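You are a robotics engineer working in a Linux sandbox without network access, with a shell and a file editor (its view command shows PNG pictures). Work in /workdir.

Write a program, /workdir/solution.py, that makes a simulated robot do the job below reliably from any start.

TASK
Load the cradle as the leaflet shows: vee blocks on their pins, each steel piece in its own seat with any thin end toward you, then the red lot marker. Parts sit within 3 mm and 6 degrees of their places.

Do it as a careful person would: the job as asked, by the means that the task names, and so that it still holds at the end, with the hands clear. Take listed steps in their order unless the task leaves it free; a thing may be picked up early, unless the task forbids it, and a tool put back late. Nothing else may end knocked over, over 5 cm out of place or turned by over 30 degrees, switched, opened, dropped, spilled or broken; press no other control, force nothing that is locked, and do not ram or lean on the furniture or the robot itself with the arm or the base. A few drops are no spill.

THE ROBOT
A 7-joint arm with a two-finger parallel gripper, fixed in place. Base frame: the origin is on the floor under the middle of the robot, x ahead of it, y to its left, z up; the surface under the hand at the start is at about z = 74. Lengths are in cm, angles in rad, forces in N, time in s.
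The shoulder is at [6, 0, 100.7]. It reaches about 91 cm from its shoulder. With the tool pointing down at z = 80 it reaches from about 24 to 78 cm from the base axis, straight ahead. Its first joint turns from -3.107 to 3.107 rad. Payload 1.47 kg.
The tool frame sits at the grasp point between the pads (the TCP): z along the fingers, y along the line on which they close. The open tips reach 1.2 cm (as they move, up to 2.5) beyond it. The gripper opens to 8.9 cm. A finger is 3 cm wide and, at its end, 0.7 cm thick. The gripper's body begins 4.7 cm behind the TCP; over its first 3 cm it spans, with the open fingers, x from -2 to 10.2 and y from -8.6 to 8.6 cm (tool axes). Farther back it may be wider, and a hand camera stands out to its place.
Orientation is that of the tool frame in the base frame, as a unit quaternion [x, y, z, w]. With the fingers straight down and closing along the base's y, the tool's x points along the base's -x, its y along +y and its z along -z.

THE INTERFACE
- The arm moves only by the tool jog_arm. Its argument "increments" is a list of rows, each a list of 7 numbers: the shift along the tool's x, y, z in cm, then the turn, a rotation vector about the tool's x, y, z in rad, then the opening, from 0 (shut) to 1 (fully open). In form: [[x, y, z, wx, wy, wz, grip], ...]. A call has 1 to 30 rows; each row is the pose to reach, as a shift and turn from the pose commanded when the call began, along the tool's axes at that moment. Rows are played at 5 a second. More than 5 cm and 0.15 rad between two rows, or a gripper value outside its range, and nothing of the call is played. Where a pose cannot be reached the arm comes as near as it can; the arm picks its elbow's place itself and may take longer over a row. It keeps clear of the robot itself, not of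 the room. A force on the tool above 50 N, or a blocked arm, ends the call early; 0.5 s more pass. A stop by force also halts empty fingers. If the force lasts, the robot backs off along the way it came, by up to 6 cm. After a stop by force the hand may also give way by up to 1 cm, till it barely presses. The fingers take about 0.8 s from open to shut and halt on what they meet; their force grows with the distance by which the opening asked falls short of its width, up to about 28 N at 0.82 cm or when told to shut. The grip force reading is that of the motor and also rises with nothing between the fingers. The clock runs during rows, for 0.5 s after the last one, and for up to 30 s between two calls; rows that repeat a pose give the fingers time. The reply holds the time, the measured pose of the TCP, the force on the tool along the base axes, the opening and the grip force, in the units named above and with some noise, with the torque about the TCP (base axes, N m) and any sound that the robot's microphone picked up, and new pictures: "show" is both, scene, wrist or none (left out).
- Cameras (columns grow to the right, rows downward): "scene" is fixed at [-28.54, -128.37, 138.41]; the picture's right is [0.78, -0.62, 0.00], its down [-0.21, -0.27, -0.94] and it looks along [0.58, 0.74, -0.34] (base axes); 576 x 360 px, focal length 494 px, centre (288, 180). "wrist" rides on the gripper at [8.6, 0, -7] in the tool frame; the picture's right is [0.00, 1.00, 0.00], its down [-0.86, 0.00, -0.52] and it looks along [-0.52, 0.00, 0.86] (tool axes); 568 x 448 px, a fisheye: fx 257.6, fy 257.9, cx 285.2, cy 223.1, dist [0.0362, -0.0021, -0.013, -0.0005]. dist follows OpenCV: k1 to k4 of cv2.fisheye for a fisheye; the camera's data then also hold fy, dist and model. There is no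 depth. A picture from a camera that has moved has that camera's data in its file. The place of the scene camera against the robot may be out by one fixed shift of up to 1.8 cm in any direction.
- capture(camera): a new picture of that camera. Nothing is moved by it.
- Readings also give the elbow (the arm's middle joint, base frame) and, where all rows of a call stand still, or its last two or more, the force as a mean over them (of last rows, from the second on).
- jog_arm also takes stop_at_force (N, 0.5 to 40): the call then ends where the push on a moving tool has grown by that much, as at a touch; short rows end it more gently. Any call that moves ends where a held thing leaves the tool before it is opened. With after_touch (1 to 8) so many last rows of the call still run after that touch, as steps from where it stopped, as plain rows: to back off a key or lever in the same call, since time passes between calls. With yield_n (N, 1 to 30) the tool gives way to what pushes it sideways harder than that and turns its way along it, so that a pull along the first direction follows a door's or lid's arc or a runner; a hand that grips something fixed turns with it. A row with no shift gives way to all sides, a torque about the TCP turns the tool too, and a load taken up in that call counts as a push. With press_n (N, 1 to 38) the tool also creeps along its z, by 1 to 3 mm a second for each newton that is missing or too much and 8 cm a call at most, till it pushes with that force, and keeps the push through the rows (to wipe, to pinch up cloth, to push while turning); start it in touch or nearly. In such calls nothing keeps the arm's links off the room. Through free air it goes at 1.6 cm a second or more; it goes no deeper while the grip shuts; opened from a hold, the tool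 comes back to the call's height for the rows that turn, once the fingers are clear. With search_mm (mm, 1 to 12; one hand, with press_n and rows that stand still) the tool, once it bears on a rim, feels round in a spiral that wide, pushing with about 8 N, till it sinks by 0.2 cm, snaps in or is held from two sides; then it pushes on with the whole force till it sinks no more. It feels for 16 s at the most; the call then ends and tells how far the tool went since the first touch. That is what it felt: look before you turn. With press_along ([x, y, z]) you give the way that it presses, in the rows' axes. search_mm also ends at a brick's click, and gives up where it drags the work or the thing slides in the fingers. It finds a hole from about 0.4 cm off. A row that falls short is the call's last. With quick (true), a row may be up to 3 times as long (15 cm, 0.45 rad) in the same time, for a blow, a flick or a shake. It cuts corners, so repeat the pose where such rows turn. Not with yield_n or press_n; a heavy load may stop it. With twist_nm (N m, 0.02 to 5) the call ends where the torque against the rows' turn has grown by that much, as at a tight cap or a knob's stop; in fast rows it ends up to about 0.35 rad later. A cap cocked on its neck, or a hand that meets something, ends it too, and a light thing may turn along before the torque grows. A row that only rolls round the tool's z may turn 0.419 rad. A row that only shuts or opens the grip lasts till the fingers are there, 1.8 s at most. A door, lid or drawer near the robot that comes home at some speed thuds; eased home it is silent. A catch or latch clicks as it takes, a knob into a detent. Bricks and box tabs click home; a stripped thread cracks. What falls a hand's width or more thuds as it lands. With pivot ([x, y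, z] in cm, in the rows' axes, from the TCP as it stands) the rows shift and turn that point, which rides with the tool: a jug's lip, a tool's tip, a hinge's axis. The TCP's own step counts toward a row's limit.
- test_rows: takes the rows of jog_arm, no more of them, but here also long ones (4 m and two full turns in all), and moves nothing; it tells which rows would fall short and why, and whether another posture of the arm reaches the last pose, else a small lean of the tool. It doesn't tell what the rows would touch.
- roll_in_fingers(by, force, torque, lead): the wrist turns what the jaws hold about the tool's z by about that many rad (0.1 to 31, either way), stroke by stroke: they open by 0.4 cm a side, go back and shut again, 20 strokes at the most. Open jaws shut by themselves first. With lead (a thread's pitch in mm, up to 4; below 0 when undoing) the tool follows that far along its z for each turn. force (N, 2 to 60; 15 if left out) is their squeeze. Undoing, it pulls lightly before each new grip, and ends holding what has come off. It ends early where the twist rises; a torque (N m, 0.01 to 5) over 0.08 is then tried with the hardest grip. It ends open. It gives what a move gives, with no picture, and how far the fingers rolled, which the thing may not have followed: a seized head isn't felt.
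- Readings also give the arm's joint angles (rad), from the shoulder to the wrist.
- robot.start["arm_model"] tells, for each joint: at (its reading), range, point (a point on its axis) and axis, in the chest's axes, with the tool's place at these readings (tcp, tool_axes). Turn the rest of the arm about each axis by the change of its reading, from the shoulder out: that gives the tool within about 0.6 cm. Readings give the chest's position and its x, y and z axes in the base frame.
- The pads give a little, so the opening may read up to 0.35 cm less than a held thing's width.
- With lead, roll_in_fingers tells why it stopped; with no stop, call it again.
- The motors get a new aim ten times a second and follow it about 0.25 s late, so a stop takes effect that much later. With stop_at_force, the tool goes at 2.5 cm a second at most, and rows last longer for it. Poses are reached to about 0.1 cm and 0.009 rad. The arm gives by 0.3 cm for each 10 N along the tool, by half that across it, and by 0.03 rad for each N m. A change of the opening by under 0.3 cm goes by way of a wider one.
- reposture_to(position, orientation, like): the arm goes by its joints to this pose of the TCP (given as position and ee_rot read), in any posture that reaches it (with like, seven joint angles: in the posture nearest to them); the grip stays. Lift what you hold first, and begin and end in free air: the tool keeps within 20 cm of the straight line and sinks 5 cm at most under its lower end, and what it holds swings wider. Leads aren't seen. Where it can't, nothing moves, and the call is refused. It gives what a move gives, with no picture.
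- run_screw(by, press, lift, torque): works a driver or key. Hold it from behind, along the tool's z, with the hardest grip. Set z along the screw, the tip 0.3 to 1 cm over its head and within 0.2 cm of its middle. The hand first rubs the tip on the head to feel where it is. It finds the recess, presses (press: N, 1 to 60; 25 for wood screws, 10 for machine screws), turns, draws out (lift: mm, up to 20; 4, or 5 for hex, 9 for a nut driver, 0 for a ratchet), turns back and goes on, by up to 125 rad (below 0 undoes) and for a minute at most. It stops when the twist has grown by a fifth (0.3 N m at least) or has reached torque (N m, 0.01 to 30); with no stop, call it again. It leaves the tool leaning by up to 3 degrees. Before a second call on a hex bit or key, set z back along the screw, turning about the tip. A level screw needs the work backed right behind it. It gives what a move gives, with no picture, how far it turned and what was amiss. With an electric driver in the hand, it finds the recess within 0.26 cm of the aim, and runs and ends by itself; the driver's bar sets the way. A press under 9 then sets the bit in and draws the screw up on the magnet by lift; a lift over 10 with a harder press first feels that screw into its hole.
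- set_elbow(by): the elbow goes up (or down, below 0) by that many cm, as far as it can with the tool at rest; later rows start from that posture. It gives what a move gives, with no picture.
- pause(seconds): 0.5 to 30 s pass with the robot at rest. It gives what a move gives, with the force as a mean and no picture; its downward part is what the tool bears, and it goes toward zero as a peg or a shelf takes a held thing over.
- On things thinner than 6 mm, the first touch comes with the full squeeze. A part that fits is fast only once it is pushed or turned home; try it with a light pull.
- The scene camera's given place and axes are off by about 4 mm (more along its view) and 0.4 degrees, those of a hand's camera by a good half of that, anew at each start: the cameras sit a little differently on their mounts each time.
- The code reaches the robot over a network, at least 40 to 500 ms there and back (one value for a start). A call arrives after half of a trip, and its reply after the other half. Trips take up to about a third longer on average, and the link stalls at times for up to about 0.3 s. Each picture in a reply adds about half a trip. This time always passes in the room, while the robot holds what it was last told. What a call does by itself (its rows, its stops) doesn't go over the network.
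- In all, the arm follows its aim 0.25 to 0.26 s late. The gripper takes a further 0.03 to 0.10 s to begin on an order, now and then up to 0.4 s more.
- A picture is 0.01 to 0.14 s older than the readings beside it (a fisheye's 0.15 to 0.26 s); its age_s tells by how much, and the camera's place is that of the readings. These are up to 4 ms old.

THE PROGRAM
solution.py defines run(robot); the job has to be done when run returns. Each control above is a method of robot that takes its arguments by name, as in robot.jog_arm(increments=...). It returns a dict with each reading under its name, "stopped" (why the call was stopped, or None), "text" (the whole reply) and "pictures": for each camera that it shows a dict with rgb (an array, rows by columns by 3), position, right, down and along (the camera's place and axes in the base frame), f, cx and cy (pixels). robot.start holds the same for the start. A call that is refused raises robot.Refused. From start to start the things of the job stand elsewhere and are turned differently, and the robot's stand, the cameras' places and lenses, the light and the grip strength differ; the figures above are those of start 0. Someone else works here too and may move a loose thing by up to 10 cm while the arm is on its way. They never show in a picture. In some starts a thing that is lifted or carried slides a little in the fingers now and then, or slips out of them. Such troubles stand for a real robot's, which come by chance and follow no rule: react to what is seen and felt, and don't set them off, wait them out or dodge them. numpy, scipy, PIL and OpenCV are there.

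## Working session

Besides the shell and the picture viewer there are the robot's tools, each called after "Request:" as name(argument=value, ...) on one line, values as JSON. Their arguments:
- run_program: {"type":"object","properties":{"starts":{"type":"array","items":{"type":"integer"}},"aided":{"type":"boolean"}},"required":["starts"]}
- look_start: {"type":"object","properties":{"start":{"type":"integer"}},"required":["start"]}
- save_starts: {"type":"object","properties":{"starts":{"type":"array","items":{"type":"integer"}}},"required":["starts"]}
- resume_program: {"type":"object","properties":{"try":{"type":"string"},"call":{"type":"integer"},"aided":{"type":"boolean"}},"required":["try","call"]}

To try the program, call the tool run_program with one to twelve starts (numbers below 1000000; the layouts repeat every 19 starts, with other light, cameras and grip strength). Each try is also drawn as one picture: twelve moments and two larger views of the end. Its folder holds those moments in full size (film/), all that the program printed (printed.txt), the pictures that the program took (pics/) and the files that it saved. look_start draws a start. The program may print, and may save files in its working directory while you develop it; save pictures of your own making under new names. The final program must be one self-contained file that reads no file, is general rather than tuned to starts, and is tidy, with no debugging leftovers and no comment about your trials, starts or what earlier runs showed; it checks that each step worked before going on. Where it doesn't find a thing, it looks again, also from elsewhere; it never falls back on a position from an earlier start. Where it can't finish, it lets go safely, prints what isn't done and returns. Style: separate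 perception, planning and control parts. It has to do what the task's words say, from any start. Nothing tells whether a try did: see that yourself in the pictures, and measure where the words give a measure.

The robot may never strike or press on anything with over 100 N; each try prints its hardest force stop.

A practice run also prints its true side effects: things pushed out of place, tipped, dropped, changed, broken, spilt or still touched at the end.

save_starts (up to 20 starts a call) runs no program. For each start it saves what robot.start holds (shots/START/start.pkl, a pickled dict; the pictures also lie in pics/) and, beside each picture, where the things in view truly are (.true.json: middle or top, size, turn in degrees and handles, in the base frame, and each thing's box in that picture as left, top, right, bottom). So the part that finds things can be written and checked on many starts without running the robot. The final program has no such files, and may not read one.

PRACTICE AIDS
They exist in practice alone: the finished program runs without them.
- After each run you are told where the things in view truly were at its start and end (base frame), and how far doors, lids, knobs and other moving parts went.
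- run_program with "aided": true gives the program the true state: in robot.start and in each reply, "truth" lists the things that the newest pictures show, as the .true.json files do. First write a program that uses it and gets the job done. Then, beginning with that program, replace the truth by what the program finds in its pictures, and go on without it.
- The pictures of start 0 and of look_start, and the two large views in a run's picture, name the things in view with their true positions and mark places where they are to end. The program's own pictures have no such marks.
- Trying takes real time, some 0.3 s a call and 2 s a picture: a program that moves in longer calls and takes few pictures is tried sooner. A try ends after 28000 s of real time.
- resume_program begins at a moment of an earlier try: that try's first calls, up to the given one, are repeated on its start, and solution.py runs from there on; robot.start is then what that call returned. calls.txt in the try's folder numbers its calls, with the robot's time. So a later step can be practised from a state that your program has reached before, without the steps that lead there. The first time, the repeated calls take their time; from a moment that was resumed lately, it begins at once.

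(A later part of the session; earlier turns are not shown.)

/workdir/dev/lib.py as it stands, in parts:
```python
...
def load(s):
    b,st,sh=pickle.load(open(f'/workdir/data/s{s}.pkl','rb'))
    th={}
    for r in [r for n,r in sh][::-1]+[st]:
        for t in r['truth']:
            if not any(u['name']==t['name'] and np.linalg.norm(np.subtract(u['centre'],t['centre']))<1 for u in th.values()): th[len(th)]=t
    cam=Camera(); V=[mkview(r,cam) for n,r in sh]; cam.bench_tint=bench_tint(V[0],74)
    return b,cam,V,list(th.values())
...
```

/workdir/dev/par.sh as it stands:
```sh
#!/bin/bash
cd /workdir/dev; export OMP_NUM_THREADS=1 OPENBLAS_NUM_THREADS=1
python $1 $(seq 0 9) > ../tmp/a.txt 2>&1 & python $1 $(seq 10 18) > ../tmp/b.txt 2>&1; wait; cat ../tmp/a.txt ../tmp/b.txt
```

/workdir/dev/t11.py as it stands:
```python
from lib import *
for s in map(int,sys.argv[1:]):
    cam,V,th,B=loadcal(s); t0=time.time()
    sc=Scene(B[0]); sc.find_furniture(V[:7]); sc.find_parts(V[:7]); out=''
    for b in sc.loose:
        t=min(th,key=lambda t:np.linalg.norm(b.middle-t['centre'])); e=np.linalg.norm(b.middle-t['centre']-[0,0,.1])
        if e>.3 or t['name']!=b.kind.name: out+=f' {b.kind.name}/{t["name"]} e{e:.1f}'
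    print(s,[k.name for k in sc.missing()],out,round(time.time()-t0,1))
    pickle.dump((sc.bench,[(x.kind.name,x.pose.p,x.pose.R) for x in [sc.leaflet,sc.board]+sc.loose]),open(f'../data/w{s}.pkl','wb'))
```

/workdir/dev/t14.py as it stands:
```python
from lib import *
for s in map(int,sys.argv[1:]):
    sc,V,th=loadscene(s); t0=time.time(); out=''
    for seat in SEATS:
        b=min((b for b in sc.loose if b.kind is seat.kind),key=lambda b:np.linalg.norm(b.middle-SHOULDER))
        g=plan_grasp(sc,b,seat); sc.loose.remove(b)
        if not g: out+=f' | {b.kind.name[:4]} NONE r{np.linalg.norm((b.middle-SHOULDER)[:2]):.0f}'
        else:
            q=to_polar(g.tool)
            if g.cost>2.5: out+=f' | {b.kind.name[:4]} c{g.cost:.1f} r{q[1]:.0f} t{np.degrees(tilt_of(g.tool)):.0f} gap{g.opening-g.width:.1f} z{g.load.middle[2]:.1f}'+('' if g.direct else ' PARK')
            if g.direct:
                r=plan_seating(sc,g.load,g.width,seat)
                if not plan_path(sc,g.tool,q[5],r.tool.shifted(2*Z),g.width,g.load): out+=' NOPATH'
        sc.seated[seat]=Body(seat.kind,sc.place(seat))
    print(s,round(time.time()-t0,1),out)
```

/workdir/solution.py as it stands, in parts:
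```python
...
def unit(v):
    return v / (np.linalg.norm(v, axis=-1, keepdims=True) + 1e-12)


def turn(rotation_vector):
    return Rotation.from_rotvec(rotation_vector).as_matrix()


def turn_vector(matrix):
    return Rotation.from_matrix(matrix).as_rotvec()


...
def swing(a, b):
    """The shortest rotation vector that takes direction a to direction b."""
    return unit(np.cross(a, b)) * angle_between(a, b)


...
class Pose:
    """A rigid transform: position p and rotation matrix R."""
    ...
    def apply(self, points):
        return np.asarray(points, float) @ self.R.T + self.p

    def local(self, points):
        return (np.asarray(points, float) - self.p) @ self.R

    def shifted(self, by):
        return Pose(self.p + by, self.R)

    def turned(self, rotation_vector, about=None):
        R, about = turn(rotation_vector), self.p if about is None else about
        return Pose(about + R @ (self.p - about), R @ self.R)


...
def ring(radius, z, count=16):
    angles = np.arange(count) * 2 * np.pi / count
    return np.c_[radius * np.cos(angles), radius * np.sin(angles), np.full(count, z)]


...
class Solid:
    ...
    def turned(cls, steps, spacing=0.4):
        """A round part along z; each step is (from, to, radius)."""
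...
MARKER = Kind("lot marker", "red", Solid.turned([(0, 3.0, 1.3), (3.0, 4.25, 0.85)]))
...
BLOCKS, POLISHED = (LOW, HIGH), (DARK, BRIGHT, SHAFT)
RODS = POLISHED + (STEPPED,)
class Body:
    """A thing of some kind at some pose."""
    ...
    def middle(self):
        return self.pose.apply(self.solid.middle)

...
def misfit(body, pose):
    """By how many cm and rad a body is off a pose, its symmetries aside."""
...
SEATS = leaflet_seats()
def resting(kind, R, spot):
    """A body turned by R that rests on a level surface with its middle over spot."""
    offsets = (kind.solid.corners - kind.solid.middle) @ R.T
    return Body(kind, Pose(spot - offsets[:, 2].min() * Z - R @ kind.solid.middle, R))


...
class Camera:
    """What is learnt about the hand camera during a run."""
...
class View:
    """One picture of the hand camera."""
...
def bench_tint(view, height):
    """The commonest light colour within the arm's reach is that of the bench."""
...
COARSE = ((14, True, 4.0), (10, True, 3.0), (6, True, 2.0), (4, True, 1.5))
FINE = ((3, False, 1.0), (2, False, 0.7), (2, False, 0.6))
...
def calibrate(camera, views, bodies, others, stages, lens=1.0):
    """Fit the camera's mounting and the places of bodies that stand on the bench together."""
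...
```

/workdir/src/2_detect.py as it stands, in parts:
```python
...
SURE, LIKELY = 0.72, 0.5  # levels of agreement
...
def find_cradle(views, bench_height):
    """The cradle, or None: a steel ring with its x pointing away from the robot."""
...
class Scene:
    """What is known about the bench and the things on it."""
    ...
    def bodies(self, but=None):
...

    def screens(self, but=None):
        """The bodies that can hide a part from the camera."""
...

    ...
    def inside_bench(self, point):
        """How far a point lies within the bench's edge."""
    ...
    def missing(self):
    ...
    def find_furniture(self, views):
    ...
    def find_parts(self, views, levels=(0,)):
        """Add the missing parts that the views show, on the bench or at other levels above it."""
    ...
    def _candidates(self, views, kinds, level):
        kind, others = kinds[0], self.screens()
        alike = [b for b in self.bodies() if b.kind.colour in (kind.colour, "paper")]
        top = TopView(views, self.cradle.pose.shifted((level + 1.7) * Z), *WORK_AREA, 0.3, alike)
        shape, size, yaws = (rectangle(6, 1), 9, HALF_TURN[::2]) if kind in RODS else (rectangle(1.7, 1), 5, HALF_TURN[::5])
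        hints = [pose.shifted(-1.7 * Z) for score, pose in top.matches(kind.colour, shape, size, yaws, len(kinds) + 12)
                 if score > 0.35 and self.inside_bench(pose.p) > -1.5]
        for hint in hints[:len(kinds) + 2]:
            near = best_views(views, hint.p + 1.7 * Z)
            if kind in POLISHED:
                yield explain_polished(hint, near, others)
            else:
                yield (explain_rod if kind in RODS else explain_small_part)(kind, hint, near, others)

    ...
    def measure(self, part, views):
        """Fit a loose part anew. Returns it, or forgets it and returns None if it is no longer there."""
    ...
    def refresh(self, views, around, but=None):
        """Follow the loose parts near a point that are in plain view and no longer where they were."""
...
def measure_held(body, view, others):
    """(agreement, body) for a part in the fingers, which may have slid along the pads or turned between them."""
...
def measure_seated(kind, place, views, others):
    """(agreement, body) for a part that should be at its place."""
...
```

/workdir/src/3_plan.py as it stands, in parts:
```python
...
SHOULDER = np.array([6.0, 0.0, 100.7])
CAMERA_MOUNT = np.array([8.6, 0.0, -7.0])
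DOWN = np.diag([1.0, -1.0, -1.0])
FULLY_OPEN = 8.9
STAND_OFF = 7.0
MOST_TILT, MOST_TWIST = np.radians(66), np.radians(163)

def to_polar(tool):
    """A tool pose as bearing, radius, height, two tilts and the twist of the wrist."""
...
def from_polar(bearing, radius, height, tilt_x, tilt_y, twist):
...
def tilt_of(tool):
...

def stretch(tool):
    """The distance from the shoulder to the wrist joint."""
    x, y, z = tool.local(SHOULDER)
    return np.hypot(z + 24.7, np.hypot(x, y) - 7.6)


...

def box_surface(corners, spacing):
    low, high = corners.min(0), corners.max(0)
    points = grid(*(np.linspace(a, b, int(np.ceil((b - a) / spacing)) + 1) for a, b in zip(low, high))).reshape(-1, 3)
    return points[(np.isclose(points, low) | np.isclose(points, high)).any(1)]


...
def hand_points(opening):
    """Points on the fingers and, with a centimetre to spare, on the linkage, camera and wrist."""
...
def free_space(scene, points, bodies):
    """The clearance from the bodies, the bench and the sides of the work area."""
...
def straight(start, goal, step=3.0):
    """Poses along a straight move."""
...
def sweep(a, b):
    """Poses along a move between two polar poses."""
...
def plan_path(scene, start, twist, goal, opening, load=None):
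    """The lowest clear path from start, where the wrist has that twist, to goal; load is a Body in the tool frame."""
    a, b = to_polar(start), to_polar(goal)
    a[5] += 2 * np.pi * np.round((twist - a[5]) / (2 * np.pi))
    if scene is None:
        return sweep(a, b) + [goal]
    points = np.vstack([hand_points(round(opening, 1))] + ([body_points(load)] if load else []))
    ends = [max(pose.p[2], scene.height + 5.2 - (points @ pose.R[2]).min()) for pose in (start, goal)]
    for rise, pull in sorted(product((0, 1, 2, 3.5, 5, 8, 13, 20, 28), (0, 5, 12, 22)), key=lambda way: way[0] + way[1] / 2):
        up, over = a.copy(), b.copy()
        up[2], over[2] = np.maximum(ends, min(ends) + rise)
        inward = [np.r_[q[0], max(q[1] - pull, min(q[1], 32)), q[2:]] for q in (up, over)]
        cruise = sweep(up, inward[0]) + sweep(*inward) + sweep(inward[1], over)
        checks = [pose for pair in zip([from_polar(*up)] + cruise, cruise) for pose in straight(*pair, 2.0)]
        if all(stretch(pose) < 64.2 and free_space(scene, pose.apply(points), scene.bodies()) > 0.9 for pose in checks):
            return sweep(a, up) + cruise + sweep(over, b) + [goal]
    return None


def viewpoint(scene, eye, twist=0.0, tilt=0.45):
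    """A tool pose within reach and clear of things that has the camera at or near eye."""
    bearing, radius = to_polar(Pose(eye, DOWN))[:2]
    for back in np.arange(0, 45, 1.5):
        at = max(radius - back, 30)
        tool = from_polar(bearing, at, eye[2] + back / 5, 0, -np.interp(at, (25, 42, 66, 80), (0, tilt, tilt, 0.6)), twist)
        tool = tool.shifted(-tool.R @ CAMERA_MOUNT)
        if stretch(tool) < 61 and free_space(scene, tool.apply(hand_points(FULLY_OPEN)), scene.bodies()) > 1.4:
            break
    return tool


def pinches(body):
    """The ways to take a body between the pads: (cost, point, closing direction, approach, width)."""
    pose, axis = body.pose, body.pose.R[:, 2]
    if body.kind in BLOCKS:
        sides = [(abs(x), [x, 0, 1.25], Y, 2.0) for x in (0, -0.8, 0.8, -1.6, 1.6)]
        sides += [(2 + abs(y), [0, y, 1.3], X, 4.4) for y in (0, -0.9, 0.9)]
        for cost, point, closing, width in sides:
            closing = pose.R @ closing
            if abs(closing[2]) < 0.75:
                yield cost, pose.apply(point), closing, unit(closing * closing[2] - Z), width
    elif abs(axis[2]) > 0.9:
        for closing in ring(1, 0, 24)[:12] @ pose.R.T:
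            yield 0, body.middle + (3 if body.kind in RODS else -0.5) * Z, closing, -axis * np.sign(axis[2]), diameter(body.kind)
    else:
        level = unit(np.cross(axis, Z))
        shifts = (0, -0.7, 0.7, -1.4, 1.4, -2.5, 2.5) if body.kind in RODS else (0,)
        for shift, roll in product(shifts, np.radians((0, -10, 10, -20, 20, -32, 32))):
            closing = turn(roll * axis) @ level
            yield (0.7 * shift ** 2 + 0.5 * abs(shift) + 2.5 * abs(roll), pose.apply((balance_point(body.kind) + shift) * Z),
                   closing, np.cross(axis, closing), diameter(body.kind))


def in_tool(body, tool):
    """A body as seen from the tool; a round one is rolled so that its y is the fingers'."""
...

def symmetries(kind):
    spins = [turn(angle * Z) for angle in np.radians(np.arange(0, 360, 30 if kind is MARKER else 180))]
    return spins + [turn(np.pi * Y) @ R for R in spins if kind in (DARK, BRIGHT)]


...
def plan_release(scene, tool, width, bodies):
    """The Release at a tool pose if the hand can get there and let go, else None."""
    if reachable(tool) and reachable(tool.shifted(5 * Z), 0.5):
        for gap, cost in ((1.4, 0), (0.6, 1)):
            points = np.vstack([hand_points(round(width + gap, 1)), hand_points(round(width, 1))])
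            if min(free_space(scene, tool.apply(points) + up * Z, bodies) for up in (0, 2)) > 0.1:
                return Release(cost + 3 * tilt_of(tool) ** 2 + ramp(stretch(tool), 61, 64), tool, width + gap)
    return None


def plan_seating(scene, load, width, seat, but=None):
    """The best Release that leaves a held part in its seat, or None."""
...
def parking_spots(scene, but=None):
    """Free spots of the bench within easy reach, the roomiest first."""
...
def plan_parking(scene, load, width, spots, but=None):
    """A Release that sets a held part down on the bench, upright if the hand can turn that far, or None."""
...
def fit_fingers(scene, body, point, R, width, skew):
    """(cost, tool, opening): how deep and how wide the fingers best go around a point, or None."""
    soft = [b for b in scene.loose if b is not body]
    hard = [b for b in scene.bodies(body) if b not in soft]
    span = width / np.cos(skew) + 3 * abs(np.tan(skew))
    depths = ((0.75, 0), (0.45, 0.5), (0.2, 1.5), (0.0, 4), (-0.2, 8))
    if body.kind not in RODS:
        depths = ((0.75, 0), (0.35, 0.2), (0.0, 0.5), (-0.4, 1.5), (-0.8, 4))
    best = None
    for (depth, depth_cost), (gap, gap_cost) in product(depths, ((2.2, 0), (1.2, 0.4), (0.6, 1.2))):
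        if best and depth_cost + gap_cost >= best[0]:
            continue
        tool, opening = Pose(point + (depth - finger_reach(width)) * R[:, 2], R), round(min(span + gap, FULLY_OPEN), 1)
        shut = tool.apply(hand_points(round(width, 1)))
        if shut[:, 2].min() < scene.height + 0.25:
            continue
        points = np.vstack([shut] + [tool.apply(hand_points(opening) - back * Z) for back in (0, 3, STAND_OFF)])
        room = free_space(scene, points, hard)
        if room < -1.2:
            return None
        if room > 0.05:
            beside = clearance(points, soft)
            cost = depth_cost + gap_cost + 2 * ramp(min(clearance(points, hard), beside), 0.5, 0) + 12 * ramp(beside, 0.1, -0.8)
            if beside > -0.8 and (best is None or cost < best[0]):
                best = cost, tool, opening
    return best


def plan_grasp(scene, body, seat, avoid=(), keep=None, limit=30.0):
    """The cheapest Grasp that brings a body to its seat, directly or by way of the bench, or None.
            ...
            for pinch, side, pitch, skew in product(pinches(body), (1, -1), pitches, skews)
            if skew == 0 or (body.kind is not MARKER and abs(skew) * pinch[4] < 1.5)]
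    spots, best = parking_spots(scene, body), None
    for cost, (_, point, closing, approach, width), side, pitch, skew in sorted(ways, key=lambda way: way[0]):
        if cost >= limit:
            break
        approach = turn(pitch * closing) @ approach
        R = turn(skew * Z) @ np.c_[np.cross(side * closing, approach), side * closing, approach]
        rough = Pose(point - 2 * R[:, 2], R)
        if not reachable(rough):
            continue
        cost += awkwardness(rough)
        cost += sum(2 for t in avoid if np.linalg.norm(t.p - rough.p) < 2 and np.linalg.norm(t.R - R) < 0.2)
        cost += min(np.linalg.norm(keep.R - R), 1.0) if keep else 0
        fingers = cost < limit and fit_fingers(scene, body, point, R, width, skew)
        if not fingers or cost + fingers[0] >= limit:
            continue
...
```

Request:
run_program(starts=[18], aided=true)

```text
start 18: the program ran to its end; ended at 135 s after 116 calls; force stops 0; side effects: none; picture: runs/010_start18/film.png
truly, at the start (base frame, cm): low vee block middle [48.1, 15.2, 75.3], turned -158.0 degrees; low vee block middle [27.9, -6.3, 75.3], turned -173.0 degrees; low vee block middle [36.5, 21.3, 75.3], turned 86.0 degrees; low vee block middle [46.4, 33.7, 75.3], turned -76.0 degrees; low vee block middle [63.9, 17.7, 75.3], turned -96.0 degrees; low vee block middle [33.7, -0.5, 75.3], turned -34.0 degrees; low vee block middle [71.0, 29.8, 75.3], turned 117.0 degrees; high vee block middle [61.9, 4.7, 75.6], turned -125.0 degrees; high vee block middle [31.5, -12.3, 75.6], turned 30.0 degrees; low vee block middle [29.7, 7.5, 75.3], turned 53.0 degrees; lot marker middle [59.6, -2.5, 76.2], turned 30.0 degrees; dark round blank middle [51.6, -47.7, 76.8],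 turned 8.0 degrees; bright round blank middle [47.3, -58.6, 75.7], turned -1.0 degrees; rusty stepped blank middle [63.1, -47.0, 76.0], turned -83.0 degrees; rusty stepped blank middle [39.5, -50.7, 76.9], turned 8.0 degrees; flanged shaft middle [36.3, -22.6, 75.4], turned 146.0 degrees
truly, at the end (base frame, cm): low vee block middle [48.1, 15.2, 75.3], turned -158.0 degrees; low vee block middle [27.9, -6.3, 75.3], turned -173.0 degrees; low vee block middle [36.5, 21.3, 75.3], turned 86.0 degrees; low vee block middle [46.4, 33.7, 75.3], turned -76.0 degrees; low vee block middle [63.9, 17.7, 75.3], turned -96.0 degrees; low vee block middle [33.7, -0.5, 75.3], turned -34.0 degrees; low vee block middle [71.0, 29.8, 75.3], turned 117.0 degrees; high vee block middle [61.9, 4.7, 75.6], turned -125.0 degrees; high vee block middle [31.5, -12.3, 75.6], turned 30.0 degrees; low vee block middle [29.7, 7.5, 75.3], turned 53.0 degrees; lot marker middle [59.6, -2.5, 76.2], turned 30.0 degrees; dark round blank middle [51.6, -47.7, 76.8], turned 8.0 degrees; bright round blank middle [47.3, -58.6, 75.7], turned -1.0 degrees; rusty stepped blank middle [63.1, -47.0, 76.0], turned -83.0 degrees; rusty stepped blank middle [39.5, -50.7, 76.9], turned 8.0 degrees; flanged shaft middle [36.3, -22.6, 75.4], turned 146.0 degrees
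:1 0.08 0.003 j4=0.45 | 65.2:0 0.26 0.006 j4=0.42 | 65.6:0 0.63 0.006 j4=0.42 [0.688, 1.288, 0.284, 0.422, -0.295, 1.141, 0.063]
0 0.55 62:1 0.54 0.006 j4=1.05 | 63:1 0.66 0.008 j4=0.96 | 63.5:1 0.60 0.008 j4=0.90 | 64:1 0.63 0.008 j4=0.84 | 64.4:1 0.61 0.007 j4=0.78 | 64.8:1 0.68 0.007 j4=0.72 | 65.2:1 0.63 0.008 j4=0.61 | 65.6:1 0.66 0.006 j4=0.37 [0.691, 1.382, 0.316, 0.37, -0.354, 0.853, 0.075]
0 0.8 62:1 0.57 0.005 j4=1.04 | 63:1 0.60 0.004 j4=0.94 | 63.5:1 0.66 0.004 j4=0.89 | 64:1 0.61 0.004 j4=0.82 | 64.4:1 0.61 0.003 j4=0.75 | 64.8:1 0.59 0.005 j4=0.68 | 65.2:1 0.66 0.004 j4=0.59 | 65.6:1 0.70 0.006 j4=0.36 [0.7, 1.471, 0.255, 0.356, -0.318, 0.52, 0.077]
1.57 0.3 62:1 0.63 0.005 j4=1.04 | 63:1 0.61 0.005 j4=0.95 | 63.5:1 0.58 0.005 j4=0.88 | 64:1 0.61 0.006 j4=0.82 | 64.4:1 0.60 0.005 j4=0.76 | 64.8:1 0.64 0.005 j4=0.69 | 65.2:1 0.60 0.005 j4=0.59 | 65.6:1 0.65 0.006 j4=0.44 [0.639, 1.293, 0.503, 0.442, -0.515, 1.154, -1.461]
1.57 0.55 62:1 0.53 0.003 j4=1.02 | 63:1 0.61 0.003 j4=0.92 | 63.5:1 0.60 0.003 j4=0.86 | 64:1 0.59 0.003 j4=0.80 | 64.4:1 0.61 0.003 j4=0.74 | 64.8:1 0.56 0.003 j4=0.66 | 65.2:1 0.55 0.003 j4=0.55 | 65.6:1 0.71 0.004 j4=0.33 [0.672, 1.41, 0.487, 0.333, -0.538, 0.883, -1.471]
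1.57 0.8 62:1 0.58 0.004 j4=1.00 | 63:1 0.61 0.005 j4=0.90 | 63.5:1 0.66 0.005 j4=0.85 | 64:1 0.63 0.005 j4=0.78 | 64.4:1 0.61 0.005 j4=0.72 | 64.8:1 0.62 0.005 j4=0.65 | 65.2:1 0.57 0.005 j4=0.53 | 65.6:1 0.73 0.007 j4=0.45 [0.703, 1.417, 0.178, 0.447, -0.244, 0.478, -1.494]
(0.6, 60, 92, 0, -1.1, 0) [-0.42 -0.42 -0.16] [ 0. -0.  0.] [0.354, 0.386, 0.278, 2.438, 0.079, -0.778, -0.141] None 4.3
(0.6, 50, 92, 0, -1.1, 0) [-0.04  0.11  0.03] [ 0.   -0.   -0.01] [0.326, 0.192, 0.302, 2.768, 0.065, -0.916, -0.077] None 1.7
(0.6, 50, 92, 1.1, 0, 1.57) [ 0.   -0.14  0.04] [-0.  0.  0.] [0.073, 1.059, 0.239, 1.077, -2.36, -1.552, 0.974] None 6.3
(0.6, 50, 92, -1.1, 0, -1.57) [ 0.06 -0.15 -0.09] [0.13 0.94 0.76] [1.363, 1.454, -1.864, 1.312, -1.941, -1.649, 3.06] None 7.8
(0.6, 35, 92, 0, -0.6, 0) [-0.09 -0.01 -0.06] [-0.  0. -0.] [2.009, 1.197, -2.082, 2.745, -1.571, -1.33, 1.632] None 3.1
(0.6, 24, 92, 0, 0, 0) [ 0.01 -0.01  0.14] [ 0.   -0.   -0.01] [2.005, 1.035, -2.075, 2.522, -2.267, -1.398, 1.953] None 2.1
(0.6, 24, 92, 0, -0.3, 1) [ 0.    0.01 -0.14] [-0.    0.    0.01] [2.508, 0.813, -2.452, 2.712, -2.332, -1.012, 1.061] None 3.6
(0.6, 40, 92, 0, 0.6, 0) [-0.68 -0.6   0.07] [ 0.06 -0.03  0.05] [0.747, 0.792, -0.274, 1.264, -3.0, -1.653, 2.955] None 3.7
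```

```bash
cd /workdir && head -6 runs/010_start18/printed.txt
```

```text
0 0.3 62:1 0.11 0.004 j4=0.96 | 63:1 0.12 0.004 j4=0.85 | 63.5:1 0.07 0.003 j4=0.78 | 64:1 0.14 0.004 j4=0.68 | 64.4:1 0.08 0.003 j4=0.58 | 64.8:1 0.08 0.003 j4=0.45 | 65.2:0 0.26 0.006 j4=0.42 | 65.6:0 0.63 0.006 j4=0.42 [0.688, 1.288, 0.284, 0.422, -0.295, 1.141, 0.063]
0 0.55 62:1 0.54 0.006 j4=1.05 | 63:1 0.66 0.008 j4=0.96 | 63.5:1 0.60 0.008 j4=0.90 | 64:1 0.63 0.008 j4=0.84 | 64.4:1 0.61 0.007 j4=0.78 | 64.8:1 0.68 0.007 j4=0.72 | 65.2:1 0.63 0.008 j4=0.61 | 65.6:1 0.66 0.006 j4=0.37 [0.691, 1.382, 0.316, 0.37, -0.354, 0.853, 0.075]
0 0.8 62:1 0.57 0.005 j4=1.04 | 63:1 0.60 0.004 j4=0.94 | 63.5:1 0.66 0.004 j4=0.89 | 64:1 0.61 0.004 j4=0.82 | 64.4:1 0.61 0.003 j4=0.75 | 64.8:1 0.59 0.005 j4=0.68 | 65.2:1 0.66 0.004 j4=0.59 | 65.6:1 0.70 0.006 j4=0.36 [0.7, 1.471, 0.255, 0.356, -0.318, 0.52, 0.077]
1.57 0.3 62:1 0.63 0.005 j4=1.04 | 63:1 0.61 0.005 j4=0.95 | 63.5:1 0.58 0.005 j4=0.88 | 64:1 0.61 0.006 j4=0.82 | 64.4:1 0.60 0.005 j4=0.76 | 64.8:1 0.64 0.005 j4=0.69 | 65.2:1 0.60 0.005 j4=0.59 | 65.6:1 0.65 0.006 j4=0.44 [0.639, 1.293, 0.503, 0.442, -0.515, 1.154, -1.461]
1.57 0.55 62:1 0.53 0.003 j4=1.02 | 63:1 0.61 0.003 j4=0.92 | 63.5:1 0.60 0.003 j4=0.86 | 64:1 0.59 0.003 j4=0.80 | 64.4:1 0.61 0.003 j4=0.74 | 64.8:1 0.56 0.003 j4=0.66 | 65.2:1 0.55 0.003 j4=0.55 | 65.6:1 0.71 0.004 j4=0.33 [0.672, 1.41, 0.487, 0.333, -0.538, 0.883, -1.471]
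1.57 0.8 62:1 0.58 0.004 j4=1.00 | 63:1 0.61 0.005 j4=0.90 | 63.5:1 0.66 0.005 j4=0.85 | 64:1 0.63 0.005 j4=0.78 | 64.4:1 0.61 0.005 j4=0.72 | 64.8:1 0.62 0.005 j4=0.65 | 65.2:1 0.57 0.005 j4=0.53 | 65.6:1 0.73 0.007 j4=0.45 [0.703, 1.417, 0.178, 0.447, -0.244, 0.478, -1.494]
```

```bash
cd /workdir && python - <<'E'
p='src/3_plan.py'; s=open(p).read()
a=s.index("def stretch("); b=s.index("def box_surface")
s=s[:a]+'''def wrist_point(tool):
    """The wrist joint as seen from the shoulder."""
    return tool.apply(7.6 * unit(tool.local(SHOULDER) * [1, 1, 0]) - 24.7 * Z) - SHOULDER


def stretch(tool):
    return np.linalg.norm(wrist_point(tool))


def wrist_bend(tool):
    """The sine of the hand's downward bend from the forearm; near zero the wrist flips over."""
    upper_arm, forearm, crook = 29.8, 35.1, 0.222
    wrist, length = wrist_point(tool), stretch(tool)
    angle = np.arccos(np.clip((forearm ** 2 + length ** 2 - upper_arm ** 2) / (2 * forearm * length), -1, 1))
    return tool.R[:, 2] @ turn((angle + crook + np.pi / 2) * unit(np.cross(Z, wrist))) @ unit(wrist)


def reachable(tool):
    return (12 < stretch(tool) < MOST_STRETCH and tilt_of(tool) < MOST_TILT and wrist_bend(tool) > 0.12
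            and abs(to_polar(tool)[5]) < MOST_TWIST)


'''+s[b:]
s=s.replace("MOST_TILT, MOST_TWIST = np.radians(66), np.radians(163)","MOST_STRETCH, MOST_TILT, MOST_TWIST = 64.6, np.radians(66), np.radians(160)")
s=s.replace("if reachable(tool) and reachable(tool.shifted(5 * Z), 0.5):","if reachable(tool) and reachable(tool.shifted(5 * Z)):")
s=s.replace("stretch(pose) < 64.2","stretch(pose) < MOST_STRETCH + 0.2")
a=s.index("def viewpoint("); b=s.index("def pinches")
s=s[:a]+'''def viewpoint(scene, eye, twist=0.0):
    """A tool pose within reach and clear of things from which the camera looks down from at or near eye."""
    bearing, radius = to_polar(Pose(eye, DOWN))[:2]
    for back, tilt in product(np.arange(0, 45, 1.5), (0.0, 0.2) if twist else (0.45, 0.6, 0.3, 0.15, 0.0)):
        tool = from_polar(bearing, max(radius - back, 32), eye[2] + back / 5, 0, -tilt, twist)
        tool = tool.shifted(-tool.R @ CAMERA_MOUNT)
        if stretch(tool) < 63 and wrist_bend(tool) > 0.25 and is_free(scene, tool, FULLY_OPEN):
            break
    return tool


def is_free(scene, tool, opening):
    return reachable(tool) and free_space(scene, tool.apply(hand_points(opening)), scene.bodies()) > 1.2


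'''+s[b:]
a=s.index("    depths = ((0.75, 0), (0.45"); b=s.index("        if best and depth_cost")
s=s[:a]+'''    depths = np.array([0.75, 0.45, 0.2, 0.0, -0.2, -0.45, -0.75])
    if body.kind in RODS:  # a corner of a pitched finger reaches deeper than its middle
        depth_costs = np.interp(depths + abs(R[:, 2] @ body.pose.R[:, 2]), (-0.3, -0.2, 0, 0.2, 0.75), (40, 8, 4, 1, 0))
    else:
        depth_costs = np.interp(depths, (-0.75, -0.45, 0), (3, 1, 0))
    depth_costs += 0.6 * (depths[0] - depths)
    for (depth, depth_cost), (gap, gap_cost) in product(zip(depths, depth_costs), ((2.2, 0), (1.2, 0.4), (0.6, 1.2))):
'''+s[b:]
s=s.replace("        if shut[:, 2].min() < scene.height + 0.25:","        if shut[:, 2].min() < scene.height + 0.2 or stretch(tool) > MOST_STRETCH:")
s=s.replace("rough = Pose(point - 2 * R[:, 2], R)","rough = Pose(point - 2.6 * R[:, 2], R)")
open(p,'w').write(s)
p='src/2_detect.py'; s=open(p).read()
s=s.replace("if score > 0.35 and self.inside_bench(pose.p) > -1.5]","if score > 0.35 and self.inside_bench(pose.p) > -1.5 and np.linalg.norm(pose.p - SHOULDER) < 95]")
open(p,'w').write(s)
E
cat > src/4_control.py <<'E'
# =============================================================================
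# Control: moving the arm and the fingers
# =============================================================================


class Mishap(Exception):
    """A step did not go as planned."""


class Arm:
    """Plays tool poses on the robot and keeps track of the pose that was last commanded."""

    def __init__(self, robot):
        self.robot, self.camera = robot, Camera()
        self._read(robot.start)
        self.aim, self.grip = self.tool, FULLY_OPEN

    def _read(self, reply):
        self.reply, self.opening, self.joints = reply, reply["opening"], reply["joint angles"]
        self.tool = Pose(reply["position"], Rotation.from_quat(reply["ee_rot"]).as_matrix())

    @property
    def twist(self):
        return -self.joints[6]

    def _play(self, poses, **options):
        """One call of the robot; True if it ran to its end."""
        rows = [np.r_[self.aim.local(pose.p), turn_vector(self.aim.R.T @ pose.R), self.grip / FULLY_OPEN].tolist()
                for pose in poses]
        self._read(self.robot.jog_arm(increments=rows, **options))
        goal, stopped = poses[-1], bool(self.reply["stopped"])
        off_place = stopped or np.linalg.norm(self.tool.p - goal.p) > 0.6
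        off_angle = np.linalg.norm(turn_vector(self.tool.R @ goal.R.T)) > (0.006 if stopped else 0.02)
        if off_place or off_angle: log("  off", self.tool.p - goal.p, turn_vector(self.tool.R @ goal.R.T), self.opening, (self.reply["stopped"] or str(self.joints))[:70])
        self.aim = Pose(self.tool.p if off_place else goal.p, self.tool.R if off_angle else goal.R)
        return not (off_place or off_angle)

    def follow(self, path, look=False):
        """Move through free air; with look, return the View from the end of the path."""
        path = path + path[-1:] * look
        while path:
            poses, path = path[:24], path[24:]
            if not self._play(poses, **({"show": "wrist"} if look and not path else {})):
                raise Mishap(f"a move ended early ({self.reply['stopped'] or 'out of reach'})")
        return View(self.reply["pictures"]["wrist"], self.camera, self.tool, self.opening) if look else None

    def look(self):
        return self.follow([self.aim], look=True)

    def move(self, goal, look=False):
        return self.follow(straight(self.aim, goal, 2.0) + [goal], look)

    def settle(self, goal, tolerance):
        """Correct the aim till the measured position is over the goal's."""
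        for _ in range(4):
            error = goal.p - self.tool.p
            if np.linalg.norm(error[:2]) < tolerance and abs(error[2]) < 0.2:
                break
            self.move(self.aim.shifted(0.8 * error))

    def probe(self, shift, force, step):
        """Move straight till the end or till something pushes back; True if something did."""
        step = max(step, np.linalg.norm(shift) / 28)
        return not self._play(straight(self.aim, self.aim.shifted(shift), step), stop_at_force=force)

    def feel_for_pins(self):
        """Press down lightly and spiral till the held part sinks."""
        self._play([self.aim] * 5, press_n=9, search_mm=6, press_along=(-Z @ self.aim.R).tolist())
        self.aim = self.tool

    def set_fingers(self, opening):
        self.grip = min(opening, FULLY_OPEN)
        return self._play([self.aim] * 3)

    def can_reach(self, path):
        rows = [np.r_[self.aim.local(pose.p), turn_vector(self.aim.R.T @ pose.R), 1].tolist() for pose in path]
        return "would fall short" not in self.robot.test_rows(increments=rows)

    def raise_elbow(self):
        self._read(self.robot.set_elbow(by=20))


E
cat > src/5_job.py <<'E'
# =============================================================================
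# The job
# =============================================================================

BENCH_HEIGHT = 74.0
SURVEY = ((-10, -36), (6, -33), (-8, -12), (-8, 8), (6, 30), (-10, 32))  # camera places around the cradle
ATTEMPTS = 10


class Job:
    def __init__(self, robot):
        self.arm, self.scene = Arm(robot), None
        self.load, self.width = None, 0.0  # the held part, in the tool frame, and its width
        self.handled = None  # where a part was last moved to or lost
        self.failed_grasps, self.searches = [], 0

    # --- moving and looking ---

    def go(self, goal, look=False):
        arm = self.arm
        path = plan_path(self.scene, arm.aim, arm.twist, goal, max(arm.grip, arm.opening), self.load)
        if path is None:
            raise Mishap("no clear path")
        return arm.follow(path, look)

    def look_from(self, eye, twist=0.0):
        self.arm.grip = FULLY_OPEN
        return self.go(viewpoint(self.scene, eye, twist), look=True)

    def look_over_bench(self):
        """Pictures of the whole bench, each time from somewhat other places."""
        shift = 5 * np.sin([2.0 * self.searches, 1.3 * self.searches])
        self.searches += 1
        return [self.look_from(self.scene.cradle.pose.apply([*(place + shift), 30])) for place in SURVEY]

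    def look_at_cradle(self):
        places = (((-3, 15, 21), np.pi / 2), ((7, 0, 21), 0), ((-5, 0, 22), 0), ((3, -15, 21), -np.pi / 2))
        return [self.look_from(self.scene.cradle.pose.apply(eye), twist) for eye, twist in places]

    def locate_cradle(self):
        arm = self.arm
        for radius, bearing in product((42, 52), (-0.1, 0.6, -0.7)):
            view = self.go(from_polar(bearing, radius, 100 + radius / 4, 0, -0.45, 0), look=True)
            arm.camera.bench_tint = bench_tint(view, BENCH_HEIGHT)
            cradle = find_cradle([view], BENCH_HEIGHT)
            if cradle:
                self.scene = Scene(cradle)
                self.scene.find_furniture([view])
                arm.raise_elbow()
                return view
        raise Mishap("the cradle is not in sight")

    def survey(self):
        """Find all things, and learn from them how the camera sits on the hand."""
        wide = [self.locate_cradle()] + self.look_over_bench()
        scene, camera = self.scene, self.arm.camera
        scene.find_furniture(wide)
        views = wide + self.look_at_cradle()
        calibrate(camera, views, [scene.cradle], [], COARSE + FINE)
        scene.find_furniture(wide)
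        scene.find_parts(wide)
        standing = [scene.cradle] + [b for b in scene.loose if b.kind in BLOCKS and b.pose.R[2, 2] > 0.9999]
        calibrate(camera, views, standing, [b for b in scene.screens() if b not in standing], FINE)
        log("survey", scene.cradle.pose.p, camera.error, [k.name for k in scene.missing()])

    def search(self, kind):
        """Look for missing parts: first where one was last handled, then all over the bench."""
        scene, views = self.scene, []
        if self.handled is not None:
            spot = np.r_[self.handled[:2], scene.height + 24]
            views = [self.look_from(spot + offset) for offset in ring(7, 0, 3)]
            scene.refresh(views, spot - 24 * Z)
            scene.find_parts(views, (2.5, 5))
        if kind in scene.missing():
            views += self.look_over_bench()
            scene.find_furniture(views)
            scene.find_parts(views, (0, 2.5, 5))

    # --- picking up ---

    def choose(self, seat):
        """The part to take next for a seat, and its grasp."""
        scene = self.scene
        if seat.kind in scene.missing() and (self.handled is not None or all(b.kind is not seat.kind for b in scene.loose)):
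            self.search(seat.kind)
        near = scene.place(seat).p if self.handled is None else self.handled
        best = None
        for part in sorted((b for b in scene.loose if b.kind is seat.kind), key=lambda b: np.linalg.norm(b.middle - near)):
            grasp = plan_grasp(scene, part, seat, self.failed_grasps, limit=best[1].cost if best else 30.0)
            if grasp:
                best = part, grasp
                if grasp.cost < 2.5 or self.handled is not None:
                    break
        if best is None:
            scene.loose = [b for b in scene.loose if b.kind is not seat.kind]
            raise Mishap("none is found that can be grasped")
        return best

    def approach(self, seat):
        """Hover over a part, measure it from close by and return it with its final grasp."""
        arm, scene = self.arm, self.scene
        part, grasp = self.choose(seat)
        self.handled = part.middle
        hover = grasp.tool @ Pose(-STAND_OFF * Z)
        stops = [hover]
        if part.kind in RODS or part.pose.R[2, 2] < 0.99:
            sides = (hover @ Pose([-2, side, -2]) for side in (-7, 7))
            stops = [tool for tool in sides if is_free(scene, tool, FULLY_OPEN)] + stops
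        arm.grip = FULLY_OPEN if is_free(scene, hover, FULLY_OPEN) else grasp.opening
        views = [self.go(tool, look=True) for tool in stops]
        part = scene.measure(part, views)
        scene.refresh(views[-1:], self.handled, but=part)
        if part is None:
            raise Mishap("it is no longer where it was seen")
        grasp = plan_grasp(scene, part, seat, self.failed_grasps, keep=grasp.tool)
        if grasp is None:
            raise Mishap("it cannot be grasped where it lies")
        log("grasp", round(grasp.cost, 1), to_polar(grasp.tool), grasp.opening, grasp.width, grasp.direct)
        return part, grasp

    def pick(self, part, grasp):
        arm, scene = self.arm, self.scene
        self.failed_grasps.append(grasp.tool)
        arm.grip = grasp.opening
        if np.linalg.norm(grasp.tool.R - arm.aim.R) > 0.3:
            self.go(grasp.tool @ Pose(-STAND_OFF * Z))
        above = grasp.tool @ Pose(-4.5 * Z)
        arm.move(above)
        arm.settle(above, 0.1 if grasp.opening < grasp.width + 1.5 else 0.3)
        arm.probe(grasp.tool.p - arm.tool.p, 6, 0.45)
        if grasp.tool.local(arm.tool.p)[2] < -0.45:
            raise Mishap("the fingers met something on the way down")
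        view = arm.look()
        part = scene.measure(part, [view])
        if part is None or np.linalg.norm(arm.tool.local(part.middle) - grasp.load.middle) > 1.2:
            raise Mishap("it is not between the fingers")
        arm.set_fingers(0)
        scene.loose.remove(part)
        log("shut", arm.opening, arm.reply["grip_force"], arm.reply["contact_force"], arm.joints)
        if not -0.4 < arm.opening - grasp.width < 0.25:
            raise Mishap("the fingers did not shut squarely on it")
        self.load, self.width = squeezed(part, arm.tool, grasp.load), grasp.width
        self.failed_grasps.pop()

    # --- putting down ---

    def check_load(self, view):
        """Measure how the held part sits in the fingers now."""
        score, body = measure_held(Body(self.load.kind, view.tool @ self.load.pose), view, self.scene.screens())
        if self.arm.opening < self.width - 0.5 or score < 0.3:
            raise Mishap("it has slipped in the fingers")
        self.load = in_tool(body, view.tool)

    def let_go(self, opening):
        """Open the fingers, draw back and return the View from there."""
        self.arm.set_fingers(opening)
        self.load, self.handled = None, self.arm.tool.p
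        return self.arm.move(self.arm.aim.shifted(3 * Z) @ Pose(-3 * Z), look=True)

    def park(self):
        """Set the held part down on a free spot, to take it anew."""
        arm, scene = self.arm, self.scene
        release = plan_parking(scene, self.load, self.width, parking_spots(scene))
        if release is None:
            raise Mishap("there is no room to set it down")
        self.go(release.tool.shifted(3 * Z))
        arm.probe(-4 * Z, 5, 0.3)
        part = Body(self.load.kind, arm.tool @ self.load.pose)
        scene.loose.append(resting(part.kind, release.tool.R @ self.load.pose.R, np.r_[part.middle[:2], scene.height]))
        scene.measure(scene.loose[-1], [self.let_go(release.opening)])

    def lower_into(self, seat):
        """Bring the held part down in its seat. Returns the Release, or None if it did not go home."""
        arm, scene = self.arm, self.scene
        lift = (seat.pin + 0.5) * Z
        for _ in range(3):
            release = plan_seating(scene, self.load, self.width, seat)
            if release is None:
                break
            self.check_load(self.go(release.tool.shifted(lift + 1.3 * Z), look=True))
            release = plan_seating(scene, self.load, self.width, seat)
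            if release is None or np.linalg.norm(release.tool.R - arm.aim.R) > 0.15:
                continue
            arm.move(release.tool.shifted(lift))
            arm.settle(release.tool.shifted(lift), 0.09)
            arm.probe(-lift - 0.6 * Z, 8, 0.2)
            log("down", arm.tool.p - release.tool.p, arm.joints)
            if seat.pin and arm.tool.p[2] - release.tool.p[2] > 0.35:
                arm.feel_for_pins()
                log("felt", arm.tool.p - release.tool.p)
            if arm.opening < self.width - 0.5:
                raise Mishap("it has slipped out of the fingers")
            if arm.tool.p[2] - release.tool.p[2] < (0.35 if seat.pin else 0.6):
                return release
        return None

    def confirm(self, seat, views):
        """Record what the views show of a seat; True if its part sits well."""
        scene, place = self.scene, self.scene.place(seat)
        scene.seated.pop(seat, None)
        score, body = measure_seated(seat.kind, place, views, scene.screens())
        shift, angle = misfit(body, place)
        log("confirm", seat.name, round(score, 2), body.pose.p - place.p, round(angle, 3))
        if score > 0.4 and shift < 0.22 and angle < 0.08:
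            scene.seated[seat] = body
        elif score > LIKELY:
            scene.loose.append(body)
        if seat not in scene.seated:
            self.handled = place.p
        return seat in scene.seated

    def fill(self, seat):
        self.pick(*self.approach(seat))
        release = self.lower_into(seat)
        if release is None:
            self.park()
        elif self.confirm(seat, [self.let_go(release.opening)]):
            self.handled = None

    def inspect(self):
        """Check all seated parts again from several sides."""
        views = self.look_at_cradle()
        return all([self.confirm(seat, views) for seat in list(self.scene.seated)])

    # --- the whole ---

    def free_hand(self):
        """After a mishap: set down whatever is held and draw the hand back."""
        arm = self.arm
        if self.load and arm.opening > 1.0:
            try:
                return self.park()
            except Mishap:
                if self.load:
                    arm.probe((self.scene.height - arm.tool.p[2]) * Z, 5, 0.4)
        if self.load:
            self.load, self.handled = None, arm.tool.p
        if arm.grip == 0:
            arm.set_fingers(arm.opening + 1.0)
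        if self.scene and arm.tool.p[2] < self.scene.height + 11:
            arm.move(arm.aim.shifted(2 * Z) @ Pose(-4 * Z))

    def undone(self):
        return [seat for seat in SEATS if not self.scene or seat not in self.scene.seated]

    def step(self):
        """Do the next thing that is due; True once all is seen to be in place."""
        if self.scene is None:
            self.survey()
        elif not self.undone():
            return self.inspect()
        elif self.undone()[0].kind is not MARKER or self.inspect():
            self.fill(self.undone()[0])
        return False

    def run(self):
        attempts, troubled = Counter(), False
        while True:
            task = next((f"{seat.kind.name} for {seat.name}" for seat in self.undone()), "final check")
            attempts[task] += 1
            log("==", task, self.arm.reply["time"])
            try:
                if troubled:
                    self.free_hand()
                troubled = False
                if attempts[task] <= ATTEMPTS and self.step():
                    print("The cradle is loaded.")
                    return
            except (Mishap, self.arm.robot.Refused) as mishap:
                print(f"{task}: {mishap}")
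                troubled = True
            if attempts[task] > ATTEMPTS:
                break
        print("Not done:", ", ".join(f"{seat.kind.name} for {seat.name}" for seat in self.undone()) or task)


def run(robot):
    Job(robot).run()
E
python - <<'E'
p='/workdir/src/3_plan.py'; s=open(p).read()
s=s.replace('''def symmetries(''','''def squeezed(body, tool, planned):
    """A body in the tool frame after the pads have pushed it to their middle and turned it square to them."""
    pose = in_tool(body, tool).pose
    pose = pose.turned(swing(pose.R @ planned.pose.R[1], Y), about=Y * pose.apply(planned.pose.local(2 * Z)) + 2 * Z)
    return Body(body.kind, pose.shifted(-Y * pose.apply(body.solid.middle)))


def symmetries(''')
s=s.replace('''            return sweep(a, up) + cruise + sweep(over, b) + [goal]''','''            return sweep(a, up) + cruise + sweep(over, b) + [goal]''')
open(p,'w').write(s)
E
cat > dev/debug_tail.py <<'E'


import pickle, time
np.set_printoptions(suppress=True, precision=2, linewidth=200)
SHOTS = []
def log(*a): print(f"[{len(SHOTS)}]", *a)
_init = View.__init__
def _rec(self, picture, camera, tool, opening):
    _init(self, picture, camera, tool, opening)
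    SHOTS.append(({**picture, 'rgb': cv2.imencode('.png', picture['rgb'])[1]}, tool.p, tool.R, opening))
View.__init__ = _rec
def run(robot):
    job = Job(robot)
    try: job.run()
    finally:
        print('cpu', round(time.process_time()), '\n' * 1500)
        sc = job.scene
        pickle.dump((SHOTS, job.arm.camera.error, job.arm.camera.bench_tint, sc and [(b.kind.name, b.pose.p, b.pose.R) for b in sc.bodies()], sc and sc.bench), open('shots.pkl', 'wb'))
E
cat > dev/build.sh <<'E'
#!/bin/bash
cd /workdir; cat src/*.py dev/debug_tail.py > solution.py; python -m py_compile solution.py
E
chmod +x dev/build.sh; dev/build.sh; dev/par.sh t11.py | grep -v '\[\]  [0-9]'; dev/par.sh t14.py; df -h /workdir | tail -1
```

```text
Traceback (most recent call last):
  File "/workdir/dev/t14.py", line 6, in <module>
    g=plan_grasp(sc,b,seat); sc.loose.remove(b)
  File "/workdir/solution.py", line 1133, in plan_grasp
    fingers = cost < limit and fit_fingers(scene, body, point, R, width, skew)
                               ~~~~~~~~~~~^^^^^^^^^^^^^^^^^^^^^^^^^^^^^^^^^^^^
  File "/workdir/solution.py", line 1094, in fit_fingers
    if best and depth_cost + gap_cost >= best[0]:
       ^^^^
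UnboundLocalError: cannot access local variable 'best' where it is not associated with a value
Traceback (most recent call last):
  File "/workdir/dev/t14.py", line 6, in <module>
    g=plan_grasp(sc,b,seat); sc.loose.remove(b)
  File "/workdir/solution.py", line 1133, in plan_grasp
    fingers = cost < limit and fit_fingers(scene, body, point, R, width, skew)
                               ~~~~~~~~~~~^^^^^^^^^^^^^^^^^^^^^^^^^^^^^^^^^^^^
  File "/workdir/solution.py", line 1094, in fit_fingers
    if best and depth_cost + gap_cost >= best[0]:
       ^^^^
UnboundLocalError: cannot access local variable 'best' where it is not associated with a value
/dev/vda        252G  2.2G   80G   3% /
```

Request:
run_program(starts=[18])

```text
start 18: the program crashed; ended at 41 s after 13 calls; force stops 0; side effects: none; picture: runs/011_start18/film.png
truly, at the start (base frame, cm): low vee block middle [48.1, 15.2, 75.3], turned -158.0 degrees; low vee block middle [27.9, -6.3, 75.3], turned -173.0 degrees; low vee block middle [36.5, 21.3, 75.3], turned 86.0 degrees; low vee block middle [46.4, 33.7, 75.3], turned -76.0 degrees; low vee block middle [63.9, 17.7, 75.3], turned -96.0 degrees; low vee block middle [33.7, -0.5, 75.3], turned -34.0 degrees; low vee block middle [71.0, 29.8, 75.3], turned 117.0 degrees; high vee block middle [61.9, 4.7, 75.6], turned -125.0 degrees; high vee block middle [31.5, -12.3, 75.6], turned 30.0 degrees; low vee block middle [29.7, 7.5, 75.3], turned 53.0 degrees; lot marker middle [59.6, -2.5, 76.2], turned 30.0 degrees; dark round blank middle [51.6, -47.7, 76.8], turned 8.0 degrees; bright round blank middle [47.3, -58.6, 75.7], turned -1.0 degrees; rusty stepped blank middle [63.1, -47.0, 76.0], turned -83.0 degrees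; rusty stepped blank middle [39.5, -50.7, 76.9], turned 8.0 degrees; flanged shaft middle [36.3, -22.6, 75.4], turned 146.0 degrees
truly, at the end (base frame, cm): low vee block middle [48.1, 15.2, 75.3], turned -158.0 degrees; low vee block middle [27.9, -6.3, 75.3], turned -173.0 degrees; low vee block middle [36.5, 21.3, 75.3], turned 86.0 degrees; low vee block middle [46.4, 33.7, 75.3], turned -76.0 degrees; low vee block middle [63.9, 17.7, 75.3], turned -96.0 degrees; low vee block middle [33.7, -0.5, 75.3], turned -34.0 degrees; low vee block middle [71.0, 29.8, 75.3], turned 117.0 degrees; high vee block middle [61.9, 4.7, 75.6], turned -125.0 degrees; high vee block middle [31.5, -12.3, 75.6], turned 30.0 degrees; low vee block middle [29.7, 7.5, 75.3], turned 53.0 degrees; lot marker middle [59.6, -2.5, 76.2], turned 30.0 degrees; dark round blank middle [51.6, -47.7, 76.8], turned 8.0 degrees; bright round blank middle [47.3, -58.6, 75.7], turned -1.0 degrees; rusty stepped blank middle [63.1, -47.0, 76.0], turned -83.0 degrees; rusty stepped blank middle [39.5, -50.7, 76.9], turned 8.0 degrees; flanged shaft middle [36.3, -22.6, 75.4], turned 146.0 degrees






















































































































































































































































































































































































































































































































































































































































































































































































































































































































































































































































































































































































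Traceback (most recent call last):
  File "solution.py", line 1521, in run
    try: job.run()
         ~~~~~~~^^
  File "solution.py", line 1495, in run
    if attempts[task] <= ATTEMPTS and self.step():
                                      ~~~~~~~~~^^
  File "solution.py", line 1482, in step
    self.fill(self.undone()[0])
    ~~~~~~~~~^^^^^^^^^^^^^^^^^^
  File "solution.py", line 1442, in fill
    self.pick(*self.approach(seat))
               ~~~~~~~~~~~~~^^^^^^
  File "solution.py", line 1331, in approach
    part, grasp = self.choose(seat)
                  ~~~~~~~~~~~^^^^^^
  File "solution.py", line 1318, in choose
    grasp = plan_grasp(scene, part, seat, self.failed_grasps, limit=best[1].cost if best else 30.0)
  File "solution.py", line 1133, in plan_grasp
    fingers = cost < limit and fit_fingers(scene, body, point, R, width, skew)
                               ~~~~~~~~~~~^^^^^^^^^^^^^^^^^^^^^^^^^^^^^^^^^^^^
  File "solution.py", line 1094, in fit_fingers
    if best and depth_cost + gap_cost >= best[0]:
       ^^^^
UnboundLocalError: cannot access local variable 'best' where it is not associated with a value
```

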